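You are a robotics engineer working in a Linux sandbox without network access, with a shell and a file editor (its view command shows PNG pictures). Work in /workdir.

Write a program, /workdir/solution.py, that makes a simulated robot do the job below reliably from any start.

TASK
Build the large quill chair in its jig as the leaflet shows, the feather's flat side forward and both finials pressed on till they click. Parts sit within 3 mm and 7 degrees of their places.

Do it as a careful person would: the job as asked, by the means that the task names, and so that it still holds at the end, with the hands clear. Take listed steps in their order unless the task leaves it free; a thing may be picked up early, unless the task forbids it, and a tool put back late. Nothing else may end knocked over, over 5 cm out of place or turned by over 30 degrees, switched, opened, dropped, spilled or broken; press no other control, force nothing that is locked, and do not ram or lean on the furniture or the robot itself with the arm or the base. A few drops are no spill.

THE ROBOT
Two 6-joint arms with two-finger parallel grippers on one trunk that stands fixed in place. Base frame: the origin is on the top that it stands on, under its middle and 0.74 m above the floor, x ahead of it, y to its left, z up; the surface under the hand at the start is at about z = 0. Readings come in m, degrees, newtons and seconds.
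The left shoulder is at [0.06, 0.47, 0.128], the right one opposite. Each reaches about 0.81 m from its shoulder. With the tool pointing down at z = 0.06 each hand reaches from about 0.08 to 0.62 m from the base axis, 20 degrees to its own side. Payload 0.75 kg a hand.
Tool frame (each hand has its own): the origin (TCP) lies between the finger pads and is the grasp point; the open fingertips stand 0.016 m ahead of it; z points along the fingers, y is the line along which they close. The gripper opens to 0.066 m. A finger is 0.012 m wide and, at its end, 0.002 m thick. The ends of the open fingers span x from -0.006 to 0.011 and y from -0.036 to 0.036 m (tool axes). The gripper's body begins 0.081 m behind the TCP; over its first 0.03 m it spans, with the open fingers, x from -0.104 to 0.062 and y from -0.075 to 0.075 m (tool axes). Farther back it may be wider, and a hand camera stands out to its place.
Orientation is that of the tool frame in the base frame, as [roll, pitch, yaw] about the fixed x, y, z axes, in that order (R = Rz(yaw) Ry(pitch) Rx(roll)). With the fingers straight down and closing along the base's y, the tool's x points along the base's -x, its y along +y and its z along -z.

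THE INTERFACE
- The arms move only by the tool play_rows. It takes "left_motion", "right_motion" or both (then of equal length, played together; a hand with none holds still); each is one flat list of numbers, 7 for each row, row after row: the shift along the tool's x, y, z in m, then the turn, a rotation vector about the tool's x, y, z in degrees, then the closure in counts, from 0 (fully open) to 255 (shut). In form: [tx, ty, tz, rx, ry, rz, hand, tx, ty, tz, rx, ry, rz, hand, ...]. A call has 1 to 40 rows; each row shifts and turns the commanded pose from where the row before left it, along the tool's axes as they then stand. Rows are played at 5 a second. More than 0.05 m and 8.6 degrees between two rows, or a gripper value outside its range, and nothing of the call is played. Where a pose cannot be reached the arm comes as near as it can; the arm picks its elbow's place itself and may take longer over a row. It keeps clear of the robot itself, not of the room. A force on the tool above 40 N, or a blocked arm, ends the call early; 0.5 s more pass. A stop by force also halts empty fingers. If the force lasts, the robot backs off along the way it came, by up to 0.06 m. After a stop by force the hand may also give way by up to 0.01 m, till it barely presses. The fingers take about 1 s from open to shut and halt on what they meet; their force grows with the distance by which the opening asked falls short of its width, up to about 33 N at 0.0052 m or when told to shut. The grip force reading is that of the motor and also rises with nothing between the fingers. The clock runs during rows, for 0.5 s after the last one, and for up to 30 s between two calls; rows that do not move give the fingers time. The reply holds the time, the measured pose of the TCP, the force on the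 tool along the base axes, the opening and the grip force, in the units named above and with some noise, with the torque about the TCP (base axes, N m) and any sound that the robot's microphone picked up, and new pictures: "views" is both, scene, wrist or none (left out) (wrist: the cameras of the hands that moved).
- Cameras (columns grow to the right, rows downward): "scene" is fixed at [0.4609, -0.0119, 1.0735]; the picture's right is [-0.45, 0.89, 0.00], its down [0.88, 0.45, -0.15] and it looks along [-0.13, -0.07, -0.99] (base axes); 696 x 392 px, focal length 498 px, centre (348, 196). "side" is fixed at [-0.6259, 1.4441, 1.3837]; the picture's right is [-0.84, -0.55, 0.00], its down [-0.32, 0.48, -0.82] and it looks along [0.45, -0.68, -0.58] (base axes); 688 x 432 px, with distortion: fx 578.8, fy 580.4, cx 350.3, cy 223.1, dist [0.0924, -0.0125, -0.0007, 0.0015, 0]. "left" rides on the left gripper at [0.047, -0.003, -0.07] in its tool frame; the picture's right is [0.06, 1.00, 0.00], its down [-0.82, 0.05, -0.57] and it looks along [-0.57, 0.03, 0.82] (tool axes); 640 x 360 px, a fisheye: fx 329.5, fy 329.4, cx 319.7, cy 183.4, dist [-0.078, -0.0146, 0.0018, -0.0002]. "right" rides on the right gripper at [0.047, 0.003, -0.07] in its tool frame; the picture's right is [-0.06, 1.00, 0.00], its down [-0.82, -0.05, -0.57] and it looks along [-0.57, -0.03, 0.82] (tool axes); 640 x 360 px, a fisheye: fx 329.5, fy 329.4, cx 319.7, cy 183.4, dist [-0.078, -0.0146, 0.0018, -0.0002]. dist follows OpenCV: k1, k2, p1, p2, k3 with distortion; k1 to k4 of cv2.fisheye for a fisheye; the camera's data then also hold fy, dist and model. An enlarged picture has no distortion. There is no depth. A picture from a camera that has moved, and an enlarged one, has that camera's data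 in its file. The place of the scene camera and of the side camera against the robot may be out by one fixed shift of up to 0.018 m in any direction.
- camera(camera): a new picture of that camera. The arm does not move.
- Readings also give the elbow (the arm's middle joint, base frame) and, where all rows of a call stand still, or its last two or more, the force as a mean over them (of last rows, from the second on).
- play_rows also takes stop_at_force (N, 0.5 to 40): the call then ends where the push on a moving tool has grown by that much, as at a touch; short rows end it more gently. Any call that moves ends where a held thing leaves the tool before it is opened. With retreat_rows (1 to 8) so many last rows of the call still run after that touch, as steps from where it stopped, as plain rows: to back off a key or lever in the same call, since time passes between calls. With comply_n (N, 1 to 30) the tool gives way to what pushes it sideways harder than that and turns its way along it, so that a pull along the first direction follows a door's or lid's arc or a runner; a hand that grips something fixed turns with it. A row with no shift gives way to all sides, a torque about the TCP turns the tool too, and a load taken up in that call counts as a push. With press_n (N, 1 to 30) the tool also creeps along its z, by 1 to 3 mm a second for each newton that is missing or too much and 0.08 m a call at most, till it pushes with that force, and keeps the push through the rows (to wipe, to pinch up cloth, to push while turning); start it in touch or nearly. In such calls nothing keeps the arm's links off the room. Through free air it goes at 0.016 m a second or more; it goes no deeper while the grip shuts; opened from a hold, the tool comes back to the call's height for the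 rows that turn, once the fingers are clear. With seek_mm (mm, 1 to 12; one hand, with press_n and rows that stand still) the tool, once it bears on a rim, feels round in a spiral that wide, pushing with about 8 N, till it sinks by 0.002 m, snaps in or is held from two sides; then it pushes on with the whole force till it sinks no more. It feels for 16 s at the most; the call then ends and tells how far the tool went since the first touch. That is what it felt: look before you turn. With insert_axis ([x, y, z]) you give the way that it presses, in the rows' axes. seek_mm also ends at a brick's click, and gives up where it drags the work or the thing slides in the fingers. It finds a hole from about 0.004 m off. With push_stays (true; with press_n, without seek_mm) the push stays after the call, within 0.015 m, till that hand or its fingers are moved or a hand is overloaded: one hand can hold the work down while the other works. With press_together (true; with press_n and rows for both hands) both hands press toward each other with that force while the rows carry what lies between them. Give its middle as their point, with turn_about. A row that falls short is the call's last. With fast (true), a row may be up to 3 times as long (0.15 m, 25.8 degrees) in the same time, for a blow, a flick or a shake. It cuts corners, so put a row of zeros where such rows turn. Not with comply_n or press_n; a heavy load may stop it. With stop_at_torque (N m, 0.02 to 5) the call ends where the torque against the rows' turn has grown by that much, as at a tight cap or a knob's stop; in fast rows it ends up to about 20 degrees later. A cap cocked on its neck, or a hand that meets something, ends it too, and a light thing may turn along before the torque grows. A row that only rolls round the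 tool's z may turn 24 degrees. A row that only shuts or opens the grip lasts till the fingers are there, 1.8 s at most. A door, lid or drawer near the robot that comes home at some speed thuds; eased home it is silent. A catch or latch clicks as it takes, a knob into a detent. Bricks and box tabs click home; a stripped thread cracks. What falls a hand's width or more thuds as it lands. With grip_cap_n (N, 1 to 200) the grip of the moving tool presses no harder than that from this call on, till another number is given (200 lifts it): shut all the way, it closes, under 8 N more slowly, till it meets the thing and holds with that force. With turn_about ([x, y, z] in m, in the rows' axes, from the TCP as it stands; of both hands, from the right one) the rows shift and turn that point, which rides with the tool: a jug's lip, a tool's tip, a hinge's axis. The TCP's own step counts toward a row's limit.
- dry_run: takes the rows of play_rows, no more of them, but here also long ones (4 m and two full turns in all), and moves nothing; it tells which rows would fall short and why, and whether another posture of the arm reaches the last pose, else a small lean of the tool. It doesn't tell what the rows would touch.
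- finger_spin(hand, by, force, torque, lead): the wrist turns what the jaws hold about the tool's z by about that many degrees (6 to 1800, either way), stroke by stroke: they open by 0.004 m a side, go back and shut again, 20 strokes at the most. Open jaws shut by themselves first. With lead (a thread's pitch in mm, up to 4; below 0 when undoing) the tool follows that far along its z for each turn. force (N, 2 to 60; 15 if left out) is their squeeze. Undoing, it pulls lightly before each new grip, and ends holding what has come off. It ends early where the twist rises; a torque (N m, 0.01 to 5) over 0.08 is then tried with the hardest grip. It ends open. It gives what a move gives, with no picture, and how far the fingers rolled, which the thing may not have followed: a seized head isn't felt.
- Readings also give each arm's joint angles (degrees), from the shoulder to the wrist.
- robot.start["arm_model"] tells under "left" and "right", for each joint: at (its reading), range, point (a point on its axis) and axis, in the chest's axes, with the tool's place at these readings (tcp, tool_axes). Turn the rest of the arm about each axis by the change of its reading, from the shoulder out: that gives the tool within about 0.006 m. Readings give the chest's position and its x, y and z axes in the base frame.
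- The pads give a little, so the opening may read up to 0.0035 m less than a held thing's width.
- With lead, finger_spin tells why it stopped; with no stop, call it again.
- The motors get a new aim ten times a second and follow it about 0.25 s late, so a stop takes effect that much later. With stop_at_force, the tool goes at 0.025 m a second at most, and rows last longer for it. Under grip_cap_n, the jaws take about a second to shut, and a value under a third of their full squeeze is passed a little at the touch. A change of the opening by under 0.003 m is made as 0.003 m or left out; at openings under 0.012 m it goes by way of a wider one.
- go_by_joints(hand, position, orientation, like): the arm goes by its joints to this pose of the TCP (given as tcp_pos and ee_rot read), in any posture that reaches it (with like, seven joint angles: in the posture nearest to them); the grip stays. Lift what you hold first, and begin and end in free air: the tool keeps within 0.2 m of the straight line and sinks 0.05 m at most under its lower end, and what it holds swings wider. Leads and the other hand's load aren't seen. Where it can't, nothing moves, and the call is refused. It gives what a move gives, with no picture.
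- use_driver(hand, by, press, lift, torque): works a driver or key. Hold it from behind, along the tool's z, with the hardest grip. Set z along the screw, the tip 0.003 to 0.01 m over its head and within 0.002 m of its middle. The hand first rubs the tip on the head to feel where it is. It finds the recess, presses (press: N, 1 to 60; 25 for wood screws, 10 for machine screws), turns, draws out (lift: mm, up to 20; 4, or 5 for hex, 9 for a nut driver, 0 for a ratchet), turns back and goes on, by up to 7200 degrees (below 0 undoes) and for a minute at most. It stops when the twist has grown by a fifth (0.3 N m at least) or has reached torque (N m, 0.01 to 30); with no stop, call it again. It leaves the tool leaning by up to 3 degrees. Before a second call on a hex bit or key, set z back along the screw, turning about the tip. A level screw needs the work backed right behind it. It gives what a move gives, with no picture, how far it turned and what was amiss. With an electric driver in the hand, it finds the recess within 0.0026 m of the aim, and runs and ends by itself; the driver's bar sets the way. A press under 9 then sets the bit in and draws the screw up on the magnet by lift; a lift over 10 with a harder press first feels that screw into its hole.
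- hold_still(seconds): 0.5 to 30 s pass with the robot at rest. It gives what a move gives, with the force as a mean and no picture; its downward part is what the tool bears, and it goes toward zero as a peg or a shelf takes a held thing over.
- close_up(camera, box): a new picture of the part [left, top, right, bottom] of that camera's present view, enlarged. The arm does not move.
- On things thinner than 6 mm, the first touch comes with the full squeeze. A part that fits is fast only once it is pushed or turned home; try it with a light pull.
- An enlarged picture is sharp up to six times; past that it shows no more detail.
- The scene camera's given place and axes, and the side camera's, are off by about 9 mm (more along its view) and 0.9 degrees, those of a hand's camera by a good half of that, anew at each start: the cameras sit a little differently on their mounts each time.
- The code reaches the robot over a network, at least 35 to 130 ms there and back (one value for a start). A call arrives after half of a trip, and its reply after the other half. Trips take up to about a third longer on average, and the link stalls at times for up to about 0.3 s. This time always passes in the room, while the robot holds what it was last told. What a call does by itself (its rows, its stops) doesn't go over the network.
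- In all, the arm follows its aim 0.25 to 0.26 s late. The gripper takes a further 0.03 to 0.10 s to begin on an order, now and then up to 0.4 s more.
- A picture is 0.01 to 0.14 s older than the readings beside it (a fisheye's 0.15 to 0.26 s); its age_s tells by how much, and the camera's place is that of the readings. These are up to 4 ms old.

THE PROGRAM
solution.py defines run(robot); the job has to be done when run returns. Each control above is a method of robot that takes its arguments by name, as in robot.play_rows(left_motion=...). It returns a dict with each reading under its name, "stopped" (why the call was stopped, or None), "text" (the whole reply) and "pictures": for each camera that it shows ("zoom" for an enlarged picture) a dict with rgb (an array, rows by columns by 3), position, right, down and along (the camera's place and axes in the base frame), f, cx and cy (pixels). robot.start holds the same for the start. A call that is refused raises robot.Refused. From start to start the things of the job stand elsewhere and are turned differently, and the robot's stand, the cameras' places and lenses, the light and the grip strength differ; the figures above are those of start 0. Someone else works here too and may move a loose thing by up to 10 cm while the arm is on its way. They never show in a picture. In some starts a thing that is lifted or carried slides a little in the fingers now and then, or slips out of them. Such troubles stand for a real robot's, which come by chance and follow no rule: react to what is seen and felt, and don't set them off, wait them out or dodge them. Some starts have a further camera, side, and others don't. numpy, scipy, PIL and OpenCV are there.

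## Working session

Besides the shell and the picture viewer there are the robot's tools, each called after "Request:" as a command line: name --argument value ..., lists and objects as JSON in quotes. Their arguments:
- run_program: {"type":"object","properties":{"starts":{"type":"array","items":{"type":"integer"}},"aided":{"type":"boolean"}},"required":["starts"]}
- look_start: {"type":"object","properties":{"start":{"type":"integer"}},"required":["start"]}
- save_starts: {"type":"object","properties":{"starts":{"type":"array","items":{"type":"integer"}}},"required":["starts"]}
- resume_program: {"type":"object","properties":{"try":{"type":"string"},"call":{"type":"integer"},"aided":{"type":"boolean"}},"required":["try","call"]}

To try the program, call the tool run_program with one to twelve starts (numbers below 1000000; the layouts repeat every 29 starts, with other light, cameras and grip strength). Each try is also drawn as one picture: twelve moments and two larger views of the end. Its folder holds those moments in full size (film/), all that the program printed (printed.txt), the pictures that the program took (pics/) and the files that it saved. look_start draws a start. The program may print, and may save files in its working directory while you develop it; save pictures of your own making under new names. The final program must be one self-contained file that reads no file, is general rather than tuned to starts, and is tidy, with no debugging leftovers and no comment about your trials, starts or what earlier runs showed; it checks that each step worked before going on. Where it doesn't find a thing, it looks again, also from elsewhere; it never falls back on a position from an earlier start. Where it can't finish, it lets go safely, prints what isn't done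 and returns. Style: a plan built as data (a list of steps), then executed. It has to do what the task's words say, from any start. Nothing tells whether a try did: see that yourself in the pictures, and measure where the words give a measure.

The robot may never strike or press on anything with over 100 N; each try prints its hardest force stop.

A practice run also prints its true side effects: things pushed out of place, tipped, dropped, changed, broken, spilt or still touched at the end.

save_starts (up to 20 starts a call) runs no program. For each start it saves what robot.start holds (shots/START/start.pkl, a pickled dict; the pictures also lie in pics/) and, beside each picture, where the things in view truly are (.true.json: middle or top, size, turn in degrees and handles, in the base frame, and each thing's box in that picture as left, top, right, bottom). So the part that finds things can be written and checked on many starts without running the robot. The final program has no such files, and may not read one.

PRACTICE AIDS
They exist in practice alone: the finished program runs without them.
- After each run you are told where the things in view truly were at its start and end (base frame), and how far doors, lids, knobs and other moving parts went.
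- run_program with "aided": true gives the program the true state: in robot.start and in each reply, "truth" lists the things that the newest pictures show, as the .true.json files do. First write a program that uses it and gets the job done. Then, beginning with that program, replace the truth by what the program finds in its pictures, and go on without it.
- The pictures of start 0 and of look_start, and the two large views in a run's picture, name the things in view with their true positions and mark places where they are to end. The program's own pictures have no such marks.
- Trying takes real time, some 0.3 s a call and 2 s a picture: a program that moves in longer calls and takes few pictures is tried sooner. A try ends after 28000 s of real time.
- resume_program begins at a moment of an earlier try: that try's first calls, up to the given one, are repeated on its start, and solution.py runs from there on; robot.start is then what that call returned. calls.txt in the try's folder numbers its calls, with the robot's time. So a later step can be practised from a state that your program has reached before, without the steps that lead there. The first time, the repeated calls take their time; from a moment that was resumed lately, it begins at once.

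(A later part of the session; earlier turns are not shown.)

```bash
cd /workdir; for n in 'swan' 'long quill' 'maple back' 'feather'; do grep -A34 "== $n" tab.txt | cut -d' ' -f2- | sort | uniq -c; done; for n in 'arched' 'drop-in' 'brass'; do grep -A31 "== $n" tab.txt; done; python3 - <<'E'
import pickle
for s in range(29):
    d=pickle.load(open(f'/workdir/shots/{s}/start.pkl','rb'))
    p=d['pictures']
    print(s,d['left_tcp_pos'],d['right_tcp_pos'],d['arm_model']['left']['point'][1],p['scene']['position'],p['scene']['f'],p['scene']['rgb'].shape[:2],p['left']['f'],p['right']['f'])
E
```

```text
     34 [130 156  54] y-90 t0 z[10 97] | [130 204  54] y-90 t0 z[10 97] | [130 252  54] y-90 t0 z[10 97] | [130 300  54] y-90 t0 z[10 97]
      1 swan quill leg
     34 [ 140 -268   80] y-90 t0 z[ 13 146] | [ 140 -156   80] y-90 t0 z[ 13 146]
      1 long quill post
     34 [  55 -170   23] y-90 t0 z[18 27]
      1 maple back rail
     34 [ 140 -209   55] y-90 t0 z[13 96]
      1 feather splat
== arched crest rail
0 [   5 -170   28] y-90 t0 z[18 39]
1 [ 183 -149   20] y96 t0 z[10 31]
2 [102  40  20] y-99 t0 z[10 31]
3 [   5 -170   28] y-90 t0 z[18 39]
4 [104 -97  20] y-88 t0 z[10 31]
5 [160 -69  20] y80 t0 z[10 31]
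6 [   5 -170   28] y-90 t0 z[18 39]
7 [161 -34  20] y-56 t0 z[10 31]
8 [129 -70  20] y48 t0 z[10 31]
9 [143 -78  20] y30 t0 z[10 31]
10 [   5 -170   28] y-90 t0 z[18 39]
11 [116  46  20] y112 t0 z[10 31]
12 [  97 -166   20] y84 t0 z[10 31]
13 [182 -69  20] y93 t0 z[10 31]
14 [  22 -147   28] y94 t0 z[18 39]
15 [136  -4  20] y-55 t0 z[10 31]
16 [   5 -170   28] y-90 t0 z[18 39]
17 [   5 -170   28] y-90 t0 z[18 39]
18 [123 -47  20] y75 t0 z[10 31]
19 [ 150 -102   20] y-164 t0 z[10 31]
20 [147  66  20] y-43 t0 z[10 31]
21 [   5 -170   28] y-90 t0 z[18 39]
22 [148 -26  20] y158 t0 z[10 31]
23 [132 -51  20] y-33 t0 z[10 31]
24 [117 -79  20] y-68 t0 z[10 31]
25 [   5 -170   28] y-90 t0 z[18 39]
26 [181 -22  20] y-94 t0 z[10 31]
27 [131 -94  20] y-150 t0 z[10 31]
28 [110  -4  20] y54 t0 z[10 31]
29 [   5 -170   28] y-90 t0 z[18 39]
30 [ 183 -149   20] y96 t0 z[10 31]
== drop-in seat pad
0 [ 135 -368   19] y165 t0 z[10 28]
1 [ -12 -307   19] y-131 t0 z[10 28]
2 [ 160 -372   19] y-4 t0 z[10 28]
3 [ -48 -296   19] y71 t0 z[10 28]
4 [  55 -304   19] y130 t0 z[10 28]
5 [ -40 -367   19] y55 t0 z[10 28]
6 [  -8 -298   19] y-18 t0 z[10 28]
7 [ 128 -342   19] y-96 t0 z[10 28]
8 [  42 -301   19] y1 t0 z[10 28]
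9 [ 111 -328   19] y-173 t0 z[10 28]
10 [ 168 -366   19] y-93 t0 z[10 28]
11 [ 110 -375   19] y-112 t0 z[10 28]
12 [ 144 -356   19] y-74 t0 z[10 28]
13 [  16 -394   19] y-151 t0 z[10 28]
14 [ -38 -290   19] y-25 t0 z[10 28]
15 [ -42 -374   19] y76 t0 z[10 28]
16 [ 106 -322   19] y-15 t0 z[10 28]
17 [ -50 -279   19] y-46 t0 z[10 28]
18 [ -37 -285   19] y-54 t0 z[10 28]
19 [ -55 -319   19] y-15 t0 z[10 28]
20 [ -76 -230   19] y-88 t0 z[10 28]
21 [ 139 -358   19] y10 t0 z[10 28]
22 [ -20 -350   19] y8 t0 z[10 28]
23 [ -89 -225   19] y-64 t0 z[10 28]
24 [ 119 -390   19] y-27 t0 z[10 28]
25 [ 145 -352   19] y-80 t0 z[10 28]
26 [ -91 -228   19] y104 t0 z[10 28]
27 [ 110 -392   19] y48 t0 z[10 28]
28 [ 174 -365   19] y-110 t0 z[10 28]
29 [ 135 -368   19] y165 t0 z[10 28]
30 [ -12 -307   19] y-131 t0 z[10 28]
== brass finial
0 [   7 -386   17] y129 t86 z[ 8 27] | [  16 -298   17] y-106 t86 z[ 8 27]
1 [  48 -398   17] y74 t86 z[ 9 26] | [ 105 -317   17] y-21 t86 z[ 8 27]
2 [  15 -428    7] y-147 t87 z[-4 18] | [ 143 -323   17] y-56 t86 z[ 8 27]
3 [  47 -429    7] y25 t86 z[-2 17] | [  26 -276   17] y-145 t86 z[ 8 27]
4 [  -2 -240   17] y-19 t86 z[ 8 27] | [  78 -239   17] y89 t86 z[ 8 27]
5 [   2 -276   17] y-71 t86 z[ 8 27] | [  86 -269   17] y-67 t86 z[ 8 27]
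6 [  90 -324   17] y-148 t86 z[ 8 27] | [  60 -313   17] y3 t86 z[ 8 27]
7 [ -25 -371   17] y89 t86 z[ 8 27] | [ 224 -269    7] y0 t86 z[-2 17]
8 [  60 -393   17] y32 t86 z[ 8 27] | [  96 -363   17] y-84 t86 z[ 8 27]
9 [  58 -376   17] y142 t86 z[ 8 27] | [  14 -370   17] y133 t86 z[ 8 27]
10 [  23 -342   17] y131 t86 z[ 8 27] | [ 185 -229   17] y-120 t86 z[ 8 27]
11 [   5 -429    7] y-136 t87 z[-4 18] | [   2 -339   17] y112 t86 z[ 8 27]
12 [ -54 -387   17] y-166 t86 z[ 8 27] | [ 102 -294   17] y-113 t86 z[ 8 27]
13 [ 183 -264   17] y173 t86 z[ 8 27] | [  25 -257   17] y149 t86 z[ 8 27]
14 [  -7 -398   17] y98 t86 z[ 8 27] | [  99 -351   17] y-91 t86 z[ 8 27]
15 [  29 -417    7] y-56 t87 z[-4 18] | [  -1 -248   17] y-136 t86 z[ 8 27]
16 [   3 -445    7] y119 t87 z[-4 18] | [ 194 -270   17] y-134 t87 z[ 9 25]
17 [  62 -411    7] y-152 t86 z[-2 17] | [ -21 -396   17] y-66 t86 z[ 8 27]
18 [ 146 -354   17] y-39 t86 z[ 8 27] | [ 103 -281   17] y-41 t86 z[ 8 27]
19 [ 113 -389   17] y-117 t86 z[ 8 27] | [  94 -346   17] y-5 t86 z[ 8 27]
20 [  96 -387   17] y-166 t86 z[ 8 27] | [  19 -270   17] y97 t86 z[ 8 27]
21 [  67 -387   17] y51 t86 z[ 8 27] | [ -17 -370   17] y-41 t86 z[ 8 27]
22 [ 179 -348   17] y-86 t86 z[ 8 27] | [  29 -258   17] y108 t86 z[ 8 27]
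23 [ -51 -371   17] y33 t86 z[ 8 27] | [  93 -311   17] y137 t86 z[ 8 27]
24 [  26 -255   17] y143 t86 z[ 8 27] | [ 242 -244    7] y-4 t86 z[-2 17]
25 [  64 -392   17] y-66 t86 z[ 8 27] | [ -43 -227   17] y-179 t86 z[ 8 27]
26 [  28 -305   17] y-54 t86 z[ 8 27] | [  77 -262   17] y-175 t86 z[ 8 27]
27 [ -13 -385   17] y170 t86 z[ 8 27] | [  18 -302   17] y126 t86 z[ 8 27]
28 [ -29 -383   17] y107 t86 z[ 8 27] | [ 185 -249   17] y-154 t86 z[ 8 27]
29 [   7 -386   17] y129 t86 z[ 8 27] | [  16 -298   17] y-106 t86 z[ 8 27]
30 [  48 -397   17] y74 t86 z[ 9 26] | [ 106 -316   17] y-21 t86 z[ 8 27]
0 [0.2872, 0.0231, 0.2268] [0.3385, -0.2444, 0.2289] [0.06, 0.47, 0.0] [ 0.4609 -0.0119  1.0735] 498.2 (392, 696) 329.5 329.5
1 [0.2865, 0.0269, 0.2268] [0.3328, -0.3331, 0.2809] [0.06, 0.47, 0.0] [0.4131 0.0814 1.0265] 450.9 (392, 696) 329.5 329.5
2 [0.3369, 0.1042, 0.2272] [0.3171, -0.1547, 0.228] [0.06, 0.47, 0.0] [0.4085 0.02   1.0668] 535.3 (392, 696) 329.5 329.5
3 [0.2867, 0.0235, 0.2269] [0.4132, -0.3621, 0.2286] [0.06, 0.47, 0.0] [0.1417 0.0961 1.0013] 538.5 (392, 696) 329.5 329.5
4 [0.3287, 0.1273, 0.2279] [0.3318, -0.12, 0.2274] [0.06, 0.47, 0.0] [0.143  0.2949 0.9813] 463.1 (392, 696) 329.5 329.5
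5 [0.2877, -0.0016, 0.2322] [0.3996, -0.4464, 0.267] [0.06, 0.47, 0.0] [ 0.114  -0.2072  1.0209] 534.2 (392, 696) 329.5 329.5
6 [0.3238, 0.1393, 0.2274] [0.3612, -0.2083, 0.2282] [0.06, 0.47, 0.0] [0.3945 0.1883 0.9923] 419.3 (392, 696) 329.5 329.5
7 [0.3257, 0.136, 0.2698] [0.323, -0.1415, 0.2272] [0.06, 0.47, 0.0] [ 0.4411 -0.007   1.3898] 538.5 (392, 696) 329.5 329.5
8 [0.3401, 0.089, 0.2272] [0.329, -0.1266, 0.2274] [0.06, 0.47, 0.0] [0.4066 0.1168 1.3599] 538.5 (392, 696) 329.5 329.5
9 [0.3224, 0.1427, 0.2278] [0.3267, -0.133, 0.2274] [0.06, 0.47, 0.0] [-0.0603  0.0159  0.6461] 277.9 (392, 696) 329.5 329.5
10 [0.3341, 0.1123, 0.2276] [0.3245, -0.1392, 0.2492] [0.06, 0.47, 0.0] [0.4722 0.1111 1.0669] 515.6 (392, 696) 329.5 329.5
11 [0.3998, 0.5979, 0.2159] [0.3087, -0.2828, 0.3341] [0.06, 0.47, 0.0] [0.0132 0.2938 1.1369] 528.0 (392, 696) 329.5 329.5
12 [0.3429, 0.0808, 0.2269] [0.3233, -0.1416, 0.228] [0.06, 0.47, 0.0] [0.4222 0.0116 1.0473] 498.0 (392, 696) 329.5 329.5
13 [0.3378, 0.1006, 0.2658] [0.3648, -0.2018, 0.2277] [0.06, 0.47, 0.0] [0.0884 0.2268 1.0038] 538.5 (392, 696) 329.5 329.5
14 [0.3386, 0.098, 0.2269] [0.3293, -0.1257, 0.2274] [0.06, 0.47, 0.0] [ 0.4232 -0.2462  0.9878] 377.6 (392, 696) 329.5 329.5
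15 [0.2871, 0.0269, 0.2268] [0.3506, -0.3461, 0.2934] [0.06, 0.47, 0.0] [0.177  0.2168 1.3444] 538.5 (392, 696) 329.5 329.5
16 [0.3255, 0.1357, 0.2486] [0.3185, -0.1515, 0.2281] [0.06, 0.47, 0.0] [0.4425 0.0937 1.0477] 475.8 (392, 696) 329.5 329.5
17 [0.3268, 0.1323, 0.2279] [0.3188, -0.1504, 0.2279] [0.06, 0.47, 0.0] [0.0284 0.2129 1.0016] 538.5 (392, 696) 329.5 329.5
18 [0.321, 0.1464, 0.2276] [0.3185, -0.1514, 0.2277] [0.06, 0.47, 0.0] [4.5640e-01 6.0000e-04 1.0465e+00] 492.9 (392, 696) 329.5 329.5
19 [0.3972, 0.4698, 0.3037] [0.2712, -0.2263, 0.3102] [0.06, 0.47, 0.0] [ 0.4711 -0.1758  1.1381] 505.7 (392, 696) 329.5 329.5
20 [0.3405, 0.0898, 0.2271] [0.3583, -0.214, 0.2284] [0.06, 0.47, 0.0] [0.1318 0.1835 1.0098] 538.5 (392, 696) 329.5 329.5
21 [0.395, 0.4694, 0.2032] [0.31, -0.2815, 0.3385] [0.06, 0.47, 0.0] [0.4582 0.0328 1.5035] 538.5 (392, 696) 329.5 329.5
22 [0.3438, 0.0799, 0.2539] [0.3883, -0.2763, 0.2284] [0.06, 0.47, 0.0] [ 0.4444 -0.0613  1.0451] 511.2 (392, 696) 329.5 329.5
23 [0.32, 0.1488, 0.2275] [0.3223, -0.1422, 0.2274] [0.06, 0.47, 0.0] [0.4804 0.1688 1.3653] 538.5 (392, 696) 329.5 329.5
24 [0.3128, 0.1635, 0.2283] [0.3232, -0.1401, 0.2277] [0.06, 0.47, 0.0] [0.4217 0.0036 1.0659] 453.3 (392, 696) 329.5 329.5
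25 [0.2789, 0.0723, 0.2816] [0.3127, -0.1629, 0.2281] [0.06, 0.47, 0.0] [0.4916 0.0306 1.0273] 538.5 (392, 696) 329.5 329.5
26 [0.2871, 0.0244, 0.2264] [0.2872, -0.3045, 0.3429] [0.06, 0.47, 0.0] [ 0.4475 -0.0817  1.0373] 506.2 (392, 696) 329.5 329.5
27 [0.3428, 0.081, 0.227] [0.3212, -0.1455, 0.2278] [0.06, 0.47, 0.0] [0.1183 0.0813 1.0684] 538.5 (392, 696) 329.5 329.5
28 [0.3291, 0.1265, 0.228] [0.3169, -0.1555, 0.2617] [0.06, 0.47, 0.0] [0.507  0.0952 1.0828] 538.5 (392, 696) 329.5 329.5
```

```bash
cd /workdir; python3 - <<'E'
import cv2,numpy as np
ims=[cv2.imread(f'shots/{s}/pics/000_scene.png') for s in (2,9,7,18,26,11)]
cv2.imwrite('pics/m.png',np.vstack([np.hstack(ims[i:i+2]) for i in (0,2,4)]))
E
```

```text
(no output)
```

View /workdir/pics/m.png

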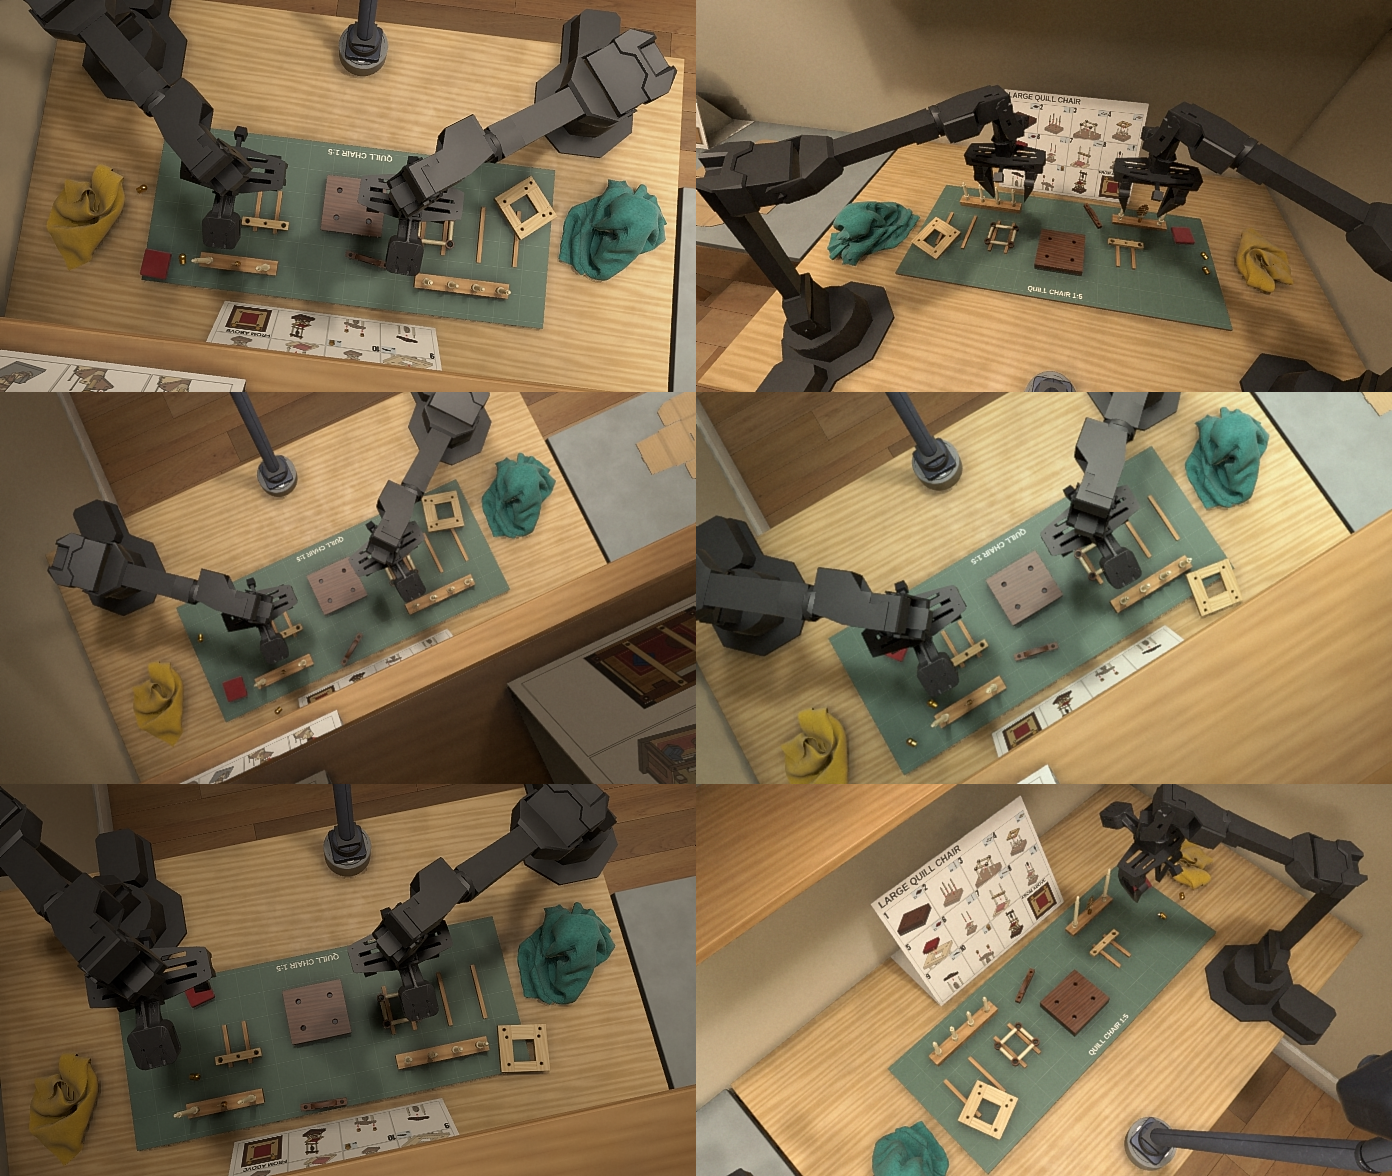

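```bash
cd /workdir; cat > solution.py <<'E'
import numpy as np
from scipy.spatial.transform import Rotation as Rot
def R_of(rpy): return Rot.from_euler('xyz',rpy,degrees=True).as_matrix()
def run(robot):
    s=robot.start
    r=robot.go_by_joints(hand='left',position=[0.36,-0.08,0.22],orientation=[180,-30,180])
    print(r['text'])
    r=robot.camera(camera='left')
    print(r['text'], r.keys())
    for box in ([160,90,480,270],[160,120,320,240],[320,120,480,240]):
        r=robot.close_up(camera='left',box=box)
        print(r['text'],{k:(v if k!='rgb' else v.shape) for k,v in r['pictures']['zoom'].items()})
    r=robot.close_up(camera='scene',box=[170,0,370,230])
    print(r['text'],{k:(v if k!='rgb' else v.shape) for k,v in r['pictures']['zoom'].items()})
E
```

```text
(no output)
```

Request:
run_program --starts '[11]' --aided true

```text
start 11: the program crashed; ended at 0 s after 1 calls; force stops 0; side effects: none; picture: runs/004_start11/film.png
truly, at the start (base frame, m): swan quill leg middle [0.455, 0.17, 0.054], turned -90.0 degrees; swan quill leg middle [0.455, 0.122, 0.054], turned -90.0 degrees; swan quill leg middle [0.455, 0.074, 0.054], turned -90.0 degrees; swan quill leg middle [0.455, 0.026, 0.054], turned -90.0 degrees; quill stretcher frame middle [0.35, 0.035, 0.023], turned -90.0 degrees; maple seat frame middle [0.291, 0.18, 0.022], turned -160.0 degrees; long quill post middle [0.465, -0.286, 0.08], turned -90.0 degrees; long quill post middle [0.465, -0.398, 0.08], turned -90.0 degrees; maple back rail middle [0.38, -0.3, 0.023], turned -90.0 degrees; feather splat middle [0.465, -0.339, 0.055], turned -90.0 degrees; arched crest rail middle [0.441, -0.084, 0.02], turned 112.0 degrees; drop-in seat pad middle [0.435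, -0.505, 0.019], turned -112.0 degrees; brass finial middle [0.327, -0.469, 0.017], turned 112.0 degrees; brass finial middle [0.33, -0.559, 0.007], turned -136.0 degrees; teal t-shirt middle [0.304, 0.395, 0.034], its own corners (two of the hem, then the upper outer ends) [[0.373, 0.395, 0.002], [0.316, 0.395, 0.001], [0.275, 0.489, 0.001], [0.363, 0.313, 0.005]], the middle of its top edge [0.213, 0.4, 0.002], 21% lying open; weighted chair jig middle [0.325, -0.13, 0.023], turned -90.0 degrees
truly, at the end (base frame, m): swan quill leg middle [0.455, 0.17, 0.054], turned -90.0 degrees; swan quill leg middle [0.455, 0.122, 0.054], turned -90.0 degrees; swan quill leg middle [0.455, 0.074, 0.054], turned -90.0 degrees; swan quill leg middle [0.455, 0.026, 0.054], turned -90.0 degrees; quill stretcher frame middle [0.35, 0.035, 0.023], turned -90.0 degrees; maple seat frame middle [0.291, 0.18, 0.022], turned -160.0 degrees; long quill post middle [0.465, -0.286, 0.08], turned -90.0 degrees; long quill post middle [0.465, -0.398, 0.08], turned -90.0 degrees; maple back rail middle [0.38, -0.3, 0.023], turned -90.0 degrees; feather splat middle [0.465, -0.339, 0.055], turned -90.0 degrees; arched crest rail middle [0.441, -0.084, 0.02], turned 112.0 degrees; drop-in seat pad middle [0.435, -0.505, 0.019], turned -112.0 degrees; brass finial middle [0.327, -0.469, 0.017], turned 112.0 degrees; brass finial middle [0.33, -0.559, 0.007], turned -136.0 degrees; teal t-shirt middle [0.304, 0.395, 0.034], its own corners (two of the hem, then the upper outer ends) [[0.373, 0.395, 0.002], [0.316, 0.395, 0.001], [0.275, 0.489, 0.001], [0.363, 0.313, 0.005]], the middle of its top edge [0.213, 0.4, 0.002], 21% lying open; weighted chair jig middle [0.325, -0.13, 0.023], turned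 -90.0 degrees
Traceback (most recent call last):
  File "solution.py", line 6, in run
    r=robot.go_by_joints(hand='left',position=[0.36,-0.08,0.22],orientation=[180,-30,180])
Refused: it found no way there; nothing moved
```

```bash
cd /workdir; cat > solution.py <<'E'
import numpy as np
from scipy.spatial.transform import Rotation as Rot
def run(robot):
    s=robot.start
    r=robot.close_up(camera='scene',box=[170,0,370,230])
    print(r['text'],{k:(v if k!='rgb' else v.shape) for k,v in r['pictures']['zoom'].items()})
    r=robot.go_by_joints(hand='right',position=[0.36,-0.13,0.2],orientation=[180,35,180])
    print(r['text'])
    r=robot.camera(camera='right')
    print(r['text'], r.keys())
    for box in ([160,90,480,270],[200,100,320,190],[320,100,440,190],[200,180,320,270],[320,180,440,270]):
        r=robot.close_up(camera='right',box=box)
        print(r['text'],{k:(v if k!='rgb' else v.shape) for k,v in r['pictures']['zoom'].items()})
E
```

```text
(no output)
```

Request:
run_program --starts '[11]'

```text
start 11: the program ran to its end; ended at 2 s after 8 calls; force stops 0; side effects: none; picture: runs/005_start11/film.png
truly, at the start (base frame, m): swan quill leg middle [0.455, 0.17, 0.054], turned -90.0 degrees; swan quill leg middle [0.455, 0.122, 0.054], turned -90.0 degrees; swan quill leg middle [0.455, 0.074, 0.054], turned -90.0 degrees; swan quill leg middle [0.455, 0.026, 0.054], turned -90.0 degrees; quill stretcher frame middle [0.35, 0.035, 0.023], turned -90.0 degrees; maple seat frame middle [0.291, 0.18, 0.022], turned -160.0 degrees; long quill post middle [0.465, -0.286, 0.08], turned -90.0 degrees; long quill post middle [0.465, -0.398, 0.08], turned -90.0 degrees; maple back rail middle [0.38, -0.3, 0.023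], turned -90.0 degrees; feather splat middle [0.465, -0.339, 0.055], turned -90.0 degrees; arched crest rail middle [0.441, -0.084, 0.02], turned 112.0 degrees; drop-in seat pad middle [0.435, -0.505, 0.019], turned -112.0 degrees; brass finial middle [0.327, -0.469, 0.017], turned 112.0 degrees; brass finial middle [0.33, -0.559, 0.007], turned -136.0 degrees; teal t-shirt middle [0.304, 0.395, 0.034], its own corners (two of the hem, then the upper outer ends) [[0.373, 0.395, 0.002], [0.316, 0.395, 0.001], [0.275, 0.489, 0.001], [0.363, 0.313, 0.005]], the middle of its top edge [0.213, 0.4, 0.002], 21% lying open; weighted chair jig middle [0.325, -0.13, 0.023], turned -90.0 degrees
truly, at the end (base frame, m): swan quill leg middle [0.455, 0.17, 0.054], turned -90.0 degrees; swan quill leg middle [0.455, 0.122, 0.054], turned -90.0 degrees; swan quill leg middle [0.455, 0.074, 0.054], turned -90.0 degrees; swan quill leg middle [0.455, 0.026, 0.054], turned -90.0 degrees; quill stretcher frame middle [0.35, 0.035, 0.023], turned -90.0 degrees; maple seat frame middle [0.291, 0.18, 0.022], turned -160.0 degrees; long quill post middle [0.465, -0.286, 0.08], turned -90.0 degrees; long quill post middle [0.465, -0.398, 0.08], turned -90.0 degrees; maple back rail middle [0.38, -0.3, 0.023], turned -90.0 degrees; feather splat middle [0.465, -0.339, 0.055], turned -90.0 degrees; arched crest rail middle [0.441, -0.084, 0.02], turned 112.0 degrees; drop-in seat pad middle [0.435, -0.505, 0.019], turned -112.0 degrees; brass finial middle [0.327, -0.469, 0.017], turned 112.0 degrees; brass finial middle [0.33, -0.559, 0.007], turned -136.0 degrees; weighted chair jig middle [0.325, -0.13, 0.023], turned -90.0 degrees; chair job board middle [0.36, -0.13, 0.014], turned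 -90.0 degrees
osition': array([0.0132, 0.2938, 1.1369]), 'right': array([-0.7362, -0.6768,  0.    ]), 'down': array([-0.6054,  0.6585, -0.4471]), 'along': array([ 0.3026, -0.3291, -0.8945]), 'f': 899.8, 'cx': 480.9, 'cy': 334.1, 'age_s': 0.027, 'rgb': (392, 696, 3)}
t: 1.7
left_tcp_pos: [0.3998, 0.598, 0.2159]
left_ee_rot: [-179.5, -1.6, -179.8]
left_wrist_force: [1.7, 0.9, 0.9]
left_moment: [0.04, 0.14, 0.03]
left_width: 0.0661
left_grip_force: 0.0
left_joint angles: [-20.6, 1.8, 0.0, 90.1, -0.1, 89.7, -20.4]
left_elbow: [0.1251, 0.494, 0.426]
right_tcp_pos: [0.3591, -0.1302, 0.1976]
right_ee_rot: [-179.8, 34.3, -179.9]
right_wrist_force: [0.6, 1.4, 5.2]
right_moment: [-0.17, 0.2, -0.14]
right_width: 0.0661
right_grip_force: 0.1
right_joint angles: [61.2, 6.6, 0.0, 94.3, -33.0, 65.3, 71.6]
right_elbow: [0.105, -0.3879, 0.4191]
chest position: [-0.0002, 0.0001, 0.1281]
chest axes: [[1.0, 0.0, 0.0], [0.0, 1.0, 0.0], [0.0, 0.0, 1.0]]
taken dict_keys(['stopped', 'text', 'taken', 'pictures'])
1.72 times; it has an f, cx and cy of its own {'position': array([ 0.281 , -0.1272,  0.2292]), 'right': array([0.0491, 0.9983, 0.03  ]), 'down': array([ 0.3499, -0.0453,  0.9356]), 'along': array([ 0.9355, -0.0354, -0.3516]), 'f': 567.8, 'cx': 319.2, 'cy': 327.2, 'age_s': 0.181, 'rgb': (640, 640, 3)}
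4.89 times; it has an f, cx and cy of its own {'position': array([ 0.281 , -0.1272,  0.2291]), 'right': array([0.049 , 0.9983, 0.0299]), 'down': array([ 0.3498, -0.0452,  0.9357]), 'along': array([ 0.9356, -0.0355, -0.3515]), 'f': 1611.3, 'cx': 638.4, 'cy': 525.4, 'age_s': 0.208, 'rgb': (640, 640, 3)}
4.88 times; it has an f, cx and cy of its own {'position': array([ 0.281 , -0.1272,  0.229 ]), 'right': array([0.049 , 0.9983, 0.0298]), 'down': array([ 0.3497, -0.0451,  0.9357]), 'along': array([ 0.9356, -0.0355, -0.3514]), 'f': 1609.5, 'cx': -1.6, 'cy': 525.2, 'age_s': 0.202, 'rgb': (640, 640, 3)}
4.88 times; it has an f, cx and cy of its own {'position': array([ 0.281 , -0.1272,  0.229 ]), 'right': array([0.049 , 0.9983, 0.0298]), 'down': array([ 0.3497, -0.045 ,  0.9358]), 'along': array([ 0.9356, -0.0355, -0.3514]), 'f': 1607.7, 'cx': 638.4, 'cy': 97.2, 'age_s': 0.195, 'rgb': (640, 640, 3)}
4.87 times; it has an f, cx and cy of its own {'position': array([ 0.281 , -0.1272,  0.229 ]), 'right': array([0.049 , 0.9983, 0.0297]), 'down': array([ 0.3497, -0.045 ,  0.9358]), 'along': array([ 0.9356, -0.0355, -0.3513]), 'f': 1604.1, 'cx': -1.6, 'cy': 97.6, 'age_s': 0.199, 'rgb': (640, 640, 3)}
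```

```bash
cd /workdir; ls runs/005_start11 runs/005_start11/pics; cat runs/005_start11/calls.txt
```

```text
runs/005_start11:
calls.txt
film
film.png
pics
printed.txt
solution.py

runs/005_start11/pics:
000_left.json
000_left.png
000_right.json
000_right.png
000_scene.json
000_scene.png
000_side.json
000_side.png
001_zoom.json
001_zoom.png
003_right.json
003_right.png
004_zoom.json
004_zoom.png
005_zoom.json
005_zoom.png
006_zoom.json
006_zoom.png
007_zoom.json
007_zoom.png
008_zoom.json
008_zoom.png
1 0.1 s close_up
2 1.7 s go_by_joints
3 1.8 s camera
4 1.8 s close_up
5 1.9 s close_up
6 1.9 s close_up
7 2.0 s close_up
8 2.1 s close_up
```

View /workdir/runs/005_start11/pics/004_zoom.png

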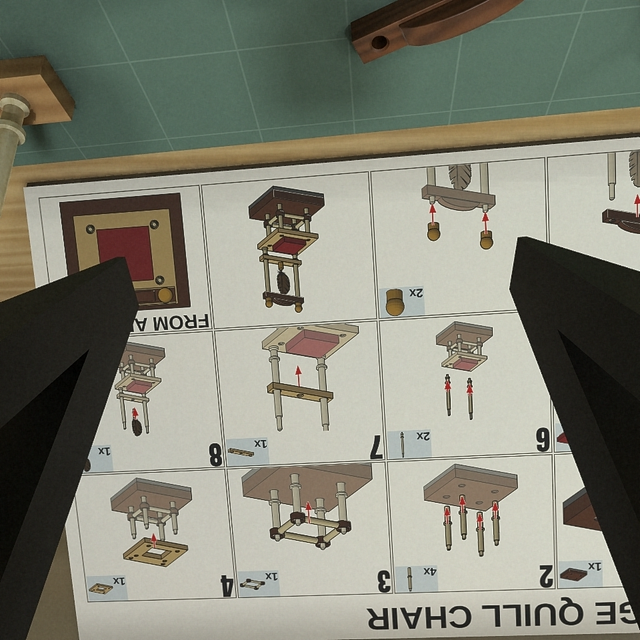

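View /workdir/runs/005_start11/pics/003_right.png

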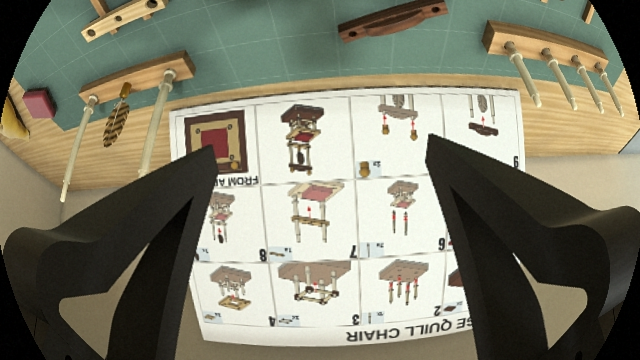

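View /workdir/runs/005_start11/pics/005_zoom.png

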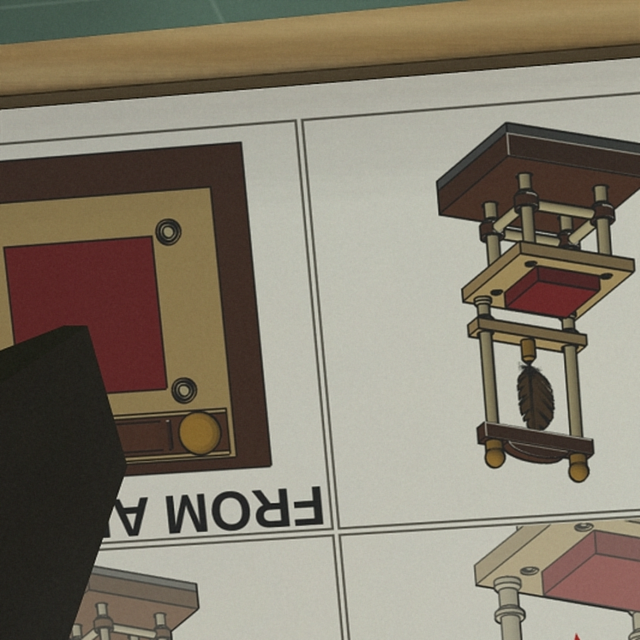

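```bash
cd /workdir; cat > solution.py <<'E'
import numpy as np, cv2
from scipy.spatial.transform import Rotation as Rot
def proj(c,P):
    d=np.asarray(P,float)-c['position']; x,y,z=d@c['right'],d@c['down'],d@c['along']
    r=np.hypot(x,y); th=np.arctan2(r,z); k=c['dist']
    td=th*(1+k[0]*th**2+k[1]*th**4+k[2]*th**6+k[3]*th**8)
    return c['cx']+c['f']*td*x/r, c['cy']+c['fy']*td*y/r
def run(robot):
    def go(h,p,o):
        try:
            r=robot.go_by_joints(hand=h,position=p,orientation=o)
        except robot.Refused as e:
            print('refused',h,p,o,e); return False
        robot.hold_still(seconds=1); return True
    def shot(h,P,half,name):
        c=robot.camera(camera=h)['pictures'][h] if half else None
        u,v=proj(c,P)
        box=[max(0,int(u-half)),max(0,int(v-half)),min(640,int(u+half)),min(360,int(v+half))]
        z=robot.close_up(camera=h,box=box)['pictures']['zoom']
        cv2.imwrite(name+'.png',z['rgb'][::-1,::-1,::-1]); print(name,box,z['f'])
    y0=-0.13
    # leaflet, two halves
    for i,dy in enumerate((0.075,-0.075)):
        if go('right',[0.38,y0+dy,0.2],[180,45,180]):
            robot.camera(camera='right')
            for j,box in enumerate(([230,20,410,150],[230,110,410,240],[230,200,410,330])):
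                z=robot.close_up(camera='right',box=box)['pictures']['zoom']
                cv2.imwrite(f'leaf{i}{j}.png',z['rgb'][::-1,::-1,::-1])
    if go('right',[0.36,y0-0.21,0.13],[180,50,180]):
        shot('right',[0.465,y0-0.209,0.06],90,'feather')
        shot('right',[0.465,y0-0.156,0.08],130,'post')
    if go('right',[0.40,y0-0.17,0.09],[180,0,180]):
        shot('right',[0.38,y0-0.17,0.02],120,'backrail')
    if go('right',[0.33,-0.469,0.07],[180,0,180]):
        shot('right',[0.327,-0.469,0.017],55,'finial')
    if go('right',[0.35,-0.505,0.07],[180,30,180]):
        shot('right',[0.435,-0.505,0.019],90,'pad')
    go('right',[0.35,-0.4,0.2],[180,0,180])
    if go('right',[0.36,-0.084,0.09],[180,25,180]):
        shot('right',[0.441,-0.084,0.02],110,'crest')
    if go('right',[0.35,y0,0.1],[180,0,180]):
        shot('right',[0.325,y0,0.036],150,'jig')
    go('right',[0.35,-0.4,0.2],[180,0,180])
    go('left',[0.36,0.3,0.2],[180,0,180])
    if go('left',[0.37,0.1,0.1],[180,50,180]):
        shot('left',[0.455,0.098,0.054],110,'legs')
    if go('left',[0.36,0.035,0.09],[180,0,180]):
        shot('left',[0.35,0.035,0.023],120,'stretcher')
    if go('left',[0.30,0.18,0.1],[180,0,180]):
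        shot('left',[0.291,0.18,0.023],130,'seat')
E
```

```text
(no output)
```

Request:
run_program --starts '[11]'

```text
start 11: the program ran to its end; ended at 47 s after 56 calls; force stops 0; side effects: none; picture: runs/006_start11/film.png
truly, at the start (base frame, m): swan quill leg middle [0.455, 0.17, 0.054], turned -90.0 degrees; swan quill leg middle [0.455, 0.122, 0.054], turned -90.0 degrees; swan quill leg middle [0.455, 0.074, 0.054], turned -90.0 degrees; swan quill leg middle [0.455, 0.026, 0.054], turned -90.0 degrees; quill stretcher frame middle [0.35, 0.035, 0.023], turned -90.0 degrees; maple seat frame middle [0.291, 0.18, 0.022], turned -160.0 degrees; long quill post middle [0.465, -0.286, 0.08], turned -90.0 degrees; long quill post middle [0.465, -0.398, 0.08], turned -90.0 degrees; maple back rail middle [0.38, -0.3, 0.023], turned -90.0 degrees; feather splat middle [0.465, -0.339, 0.055], turned -90.0 degrees; arched crest rail middle [0.441, -0.084, 0.02], turned 112.0 degrees; drop-in seat pad middle [0.435, -0.505, 0.019], turned -112.0 degrees; brass finial middle [0.327, -0.469, 0.017], turned 112.0 degrees; brass finial middle [0.33, -0.559, 0.007], turned -136.0 degrees; teal t-shirt middle [0.304, 0.395, 0.034], its own corners (two of the hem, then the upper outer ends) [[0.373, 0.395, 0.002], [0.316, 0.395, 0.001], [0.275, 0.489, 0.001], [0.363, 0.313, 0.005]], the middle of its top edge [0.213, 0.4, 0.002], 21% lying open; weighted chair jig middle [0.325, -0.13, 0.023], turned -90.0 degrees
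truly, at the end (base frame, m): swan quill leg middle [0.455, 0.17, 0.054], turned -90.0 degrees; swan quill leg middle [0.455, 0.122, 0.054], turned -90.0 degrees; swan quill leg middle [0.455, 0.074, 0.054], turned -90.0 degrees; swan quill leg middle [0.455, 0.026, 0.054], turned -90.0 degrees; quill stretcher frame middle [0.35, 0.035, 0.023], turned -90.0 degrees; maple seat frame middle [0.291, 0.18, 0.022], turned -160.0 degrees; long quill post middle [0.465, -0.286, 0.08], turned -90.0 degrees; long quill post middle [0.465, -0.398, 0.08], turned -90.0 degrees; maple back rail middle [0.38, -0.3, 0.023], turned -90.0 degrees; feather splat middle [0.465, -0.339, 0.055], turned -90.0 degrees; arched crest rail middle [0.441, -0.084, 0.02], turned 112.0 degrees; drop-in seat pad middle [0.435, -0.505, 0.019], turned -112.0 degrees; brass finial middle [0.327, -0.469, 0.017], turned 112.0 degrees; brass finial middle [0.33, -0.559, 0.007], turned -136.0 degrees; teal t-shirt middle [0.304, 0.395, 0.034], its own corners (two of the hem, then the upper outer ends) [[0.373, 0.395, 0.002], [0.316, 0.395, 0.001], [0.275, 0.489, 0.001], [0.363, 0.313, 0.005]], the middle of its top edge [0.213, 0.4, 0.002], 21% lying open; yellow duster middle [0.384, -0.645, 0.016], its own corners [[0.398, -0.673, 0.001], [0.309, -0.639, 0.001], [0.391, -0.696, 0.021], [0.52, -0.68, 0.001]], 28% lying open
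feather [234, 2, 414, 182] 969.9
post [281, 0, 541, 250] 528.4
backrail [202, 0, 442, 178] 703.3
finial [263, 50, 373, 160] 1728.0
pad [232, 84, 412, 264] 1088.5
crest [223, 51, 443, 271] 842.7
jig [177, 0, 477, 200] 535.1
legs [199, 3, 419, 223] 780.2
stretcher [193, 0, 433, 199] 702.5
seat [185, 0, 445, 207] 639.5
```

```bash
cd /workdir/runs/006_start11; ls; python3 - <<'E'
import cv2,numpy as np
def m(names,out,n=2):
    ims=[cv2.imread(x+'.png') for x in names]
    cv2.imwrite('/workdir/pics/'+out,np.vstack([np.hstack(ims[i:i+n]) for i in range(0,len(ims),n)]))
m(['leaf02','leaf12','leaf01','leaf11','leaf00','leaf10'],'leaf.png')
m(['feather','post','legs','finial'],'a.png')
m(['backrail','crest','pad','jig','stretcher','seat'],'b.png',3)
E
```

```text
backrail.png
calls.txt
crest.png
feather.png
film
film.png
finial.png
jig.png
leaf00.png
leaf01.png
leaf02.png
leaf10.png
leaf11.png
leaf12.png
legs.png
pad.png
pics
post.png
printed.txt
seat.png
solution.py
stretcher.png
```

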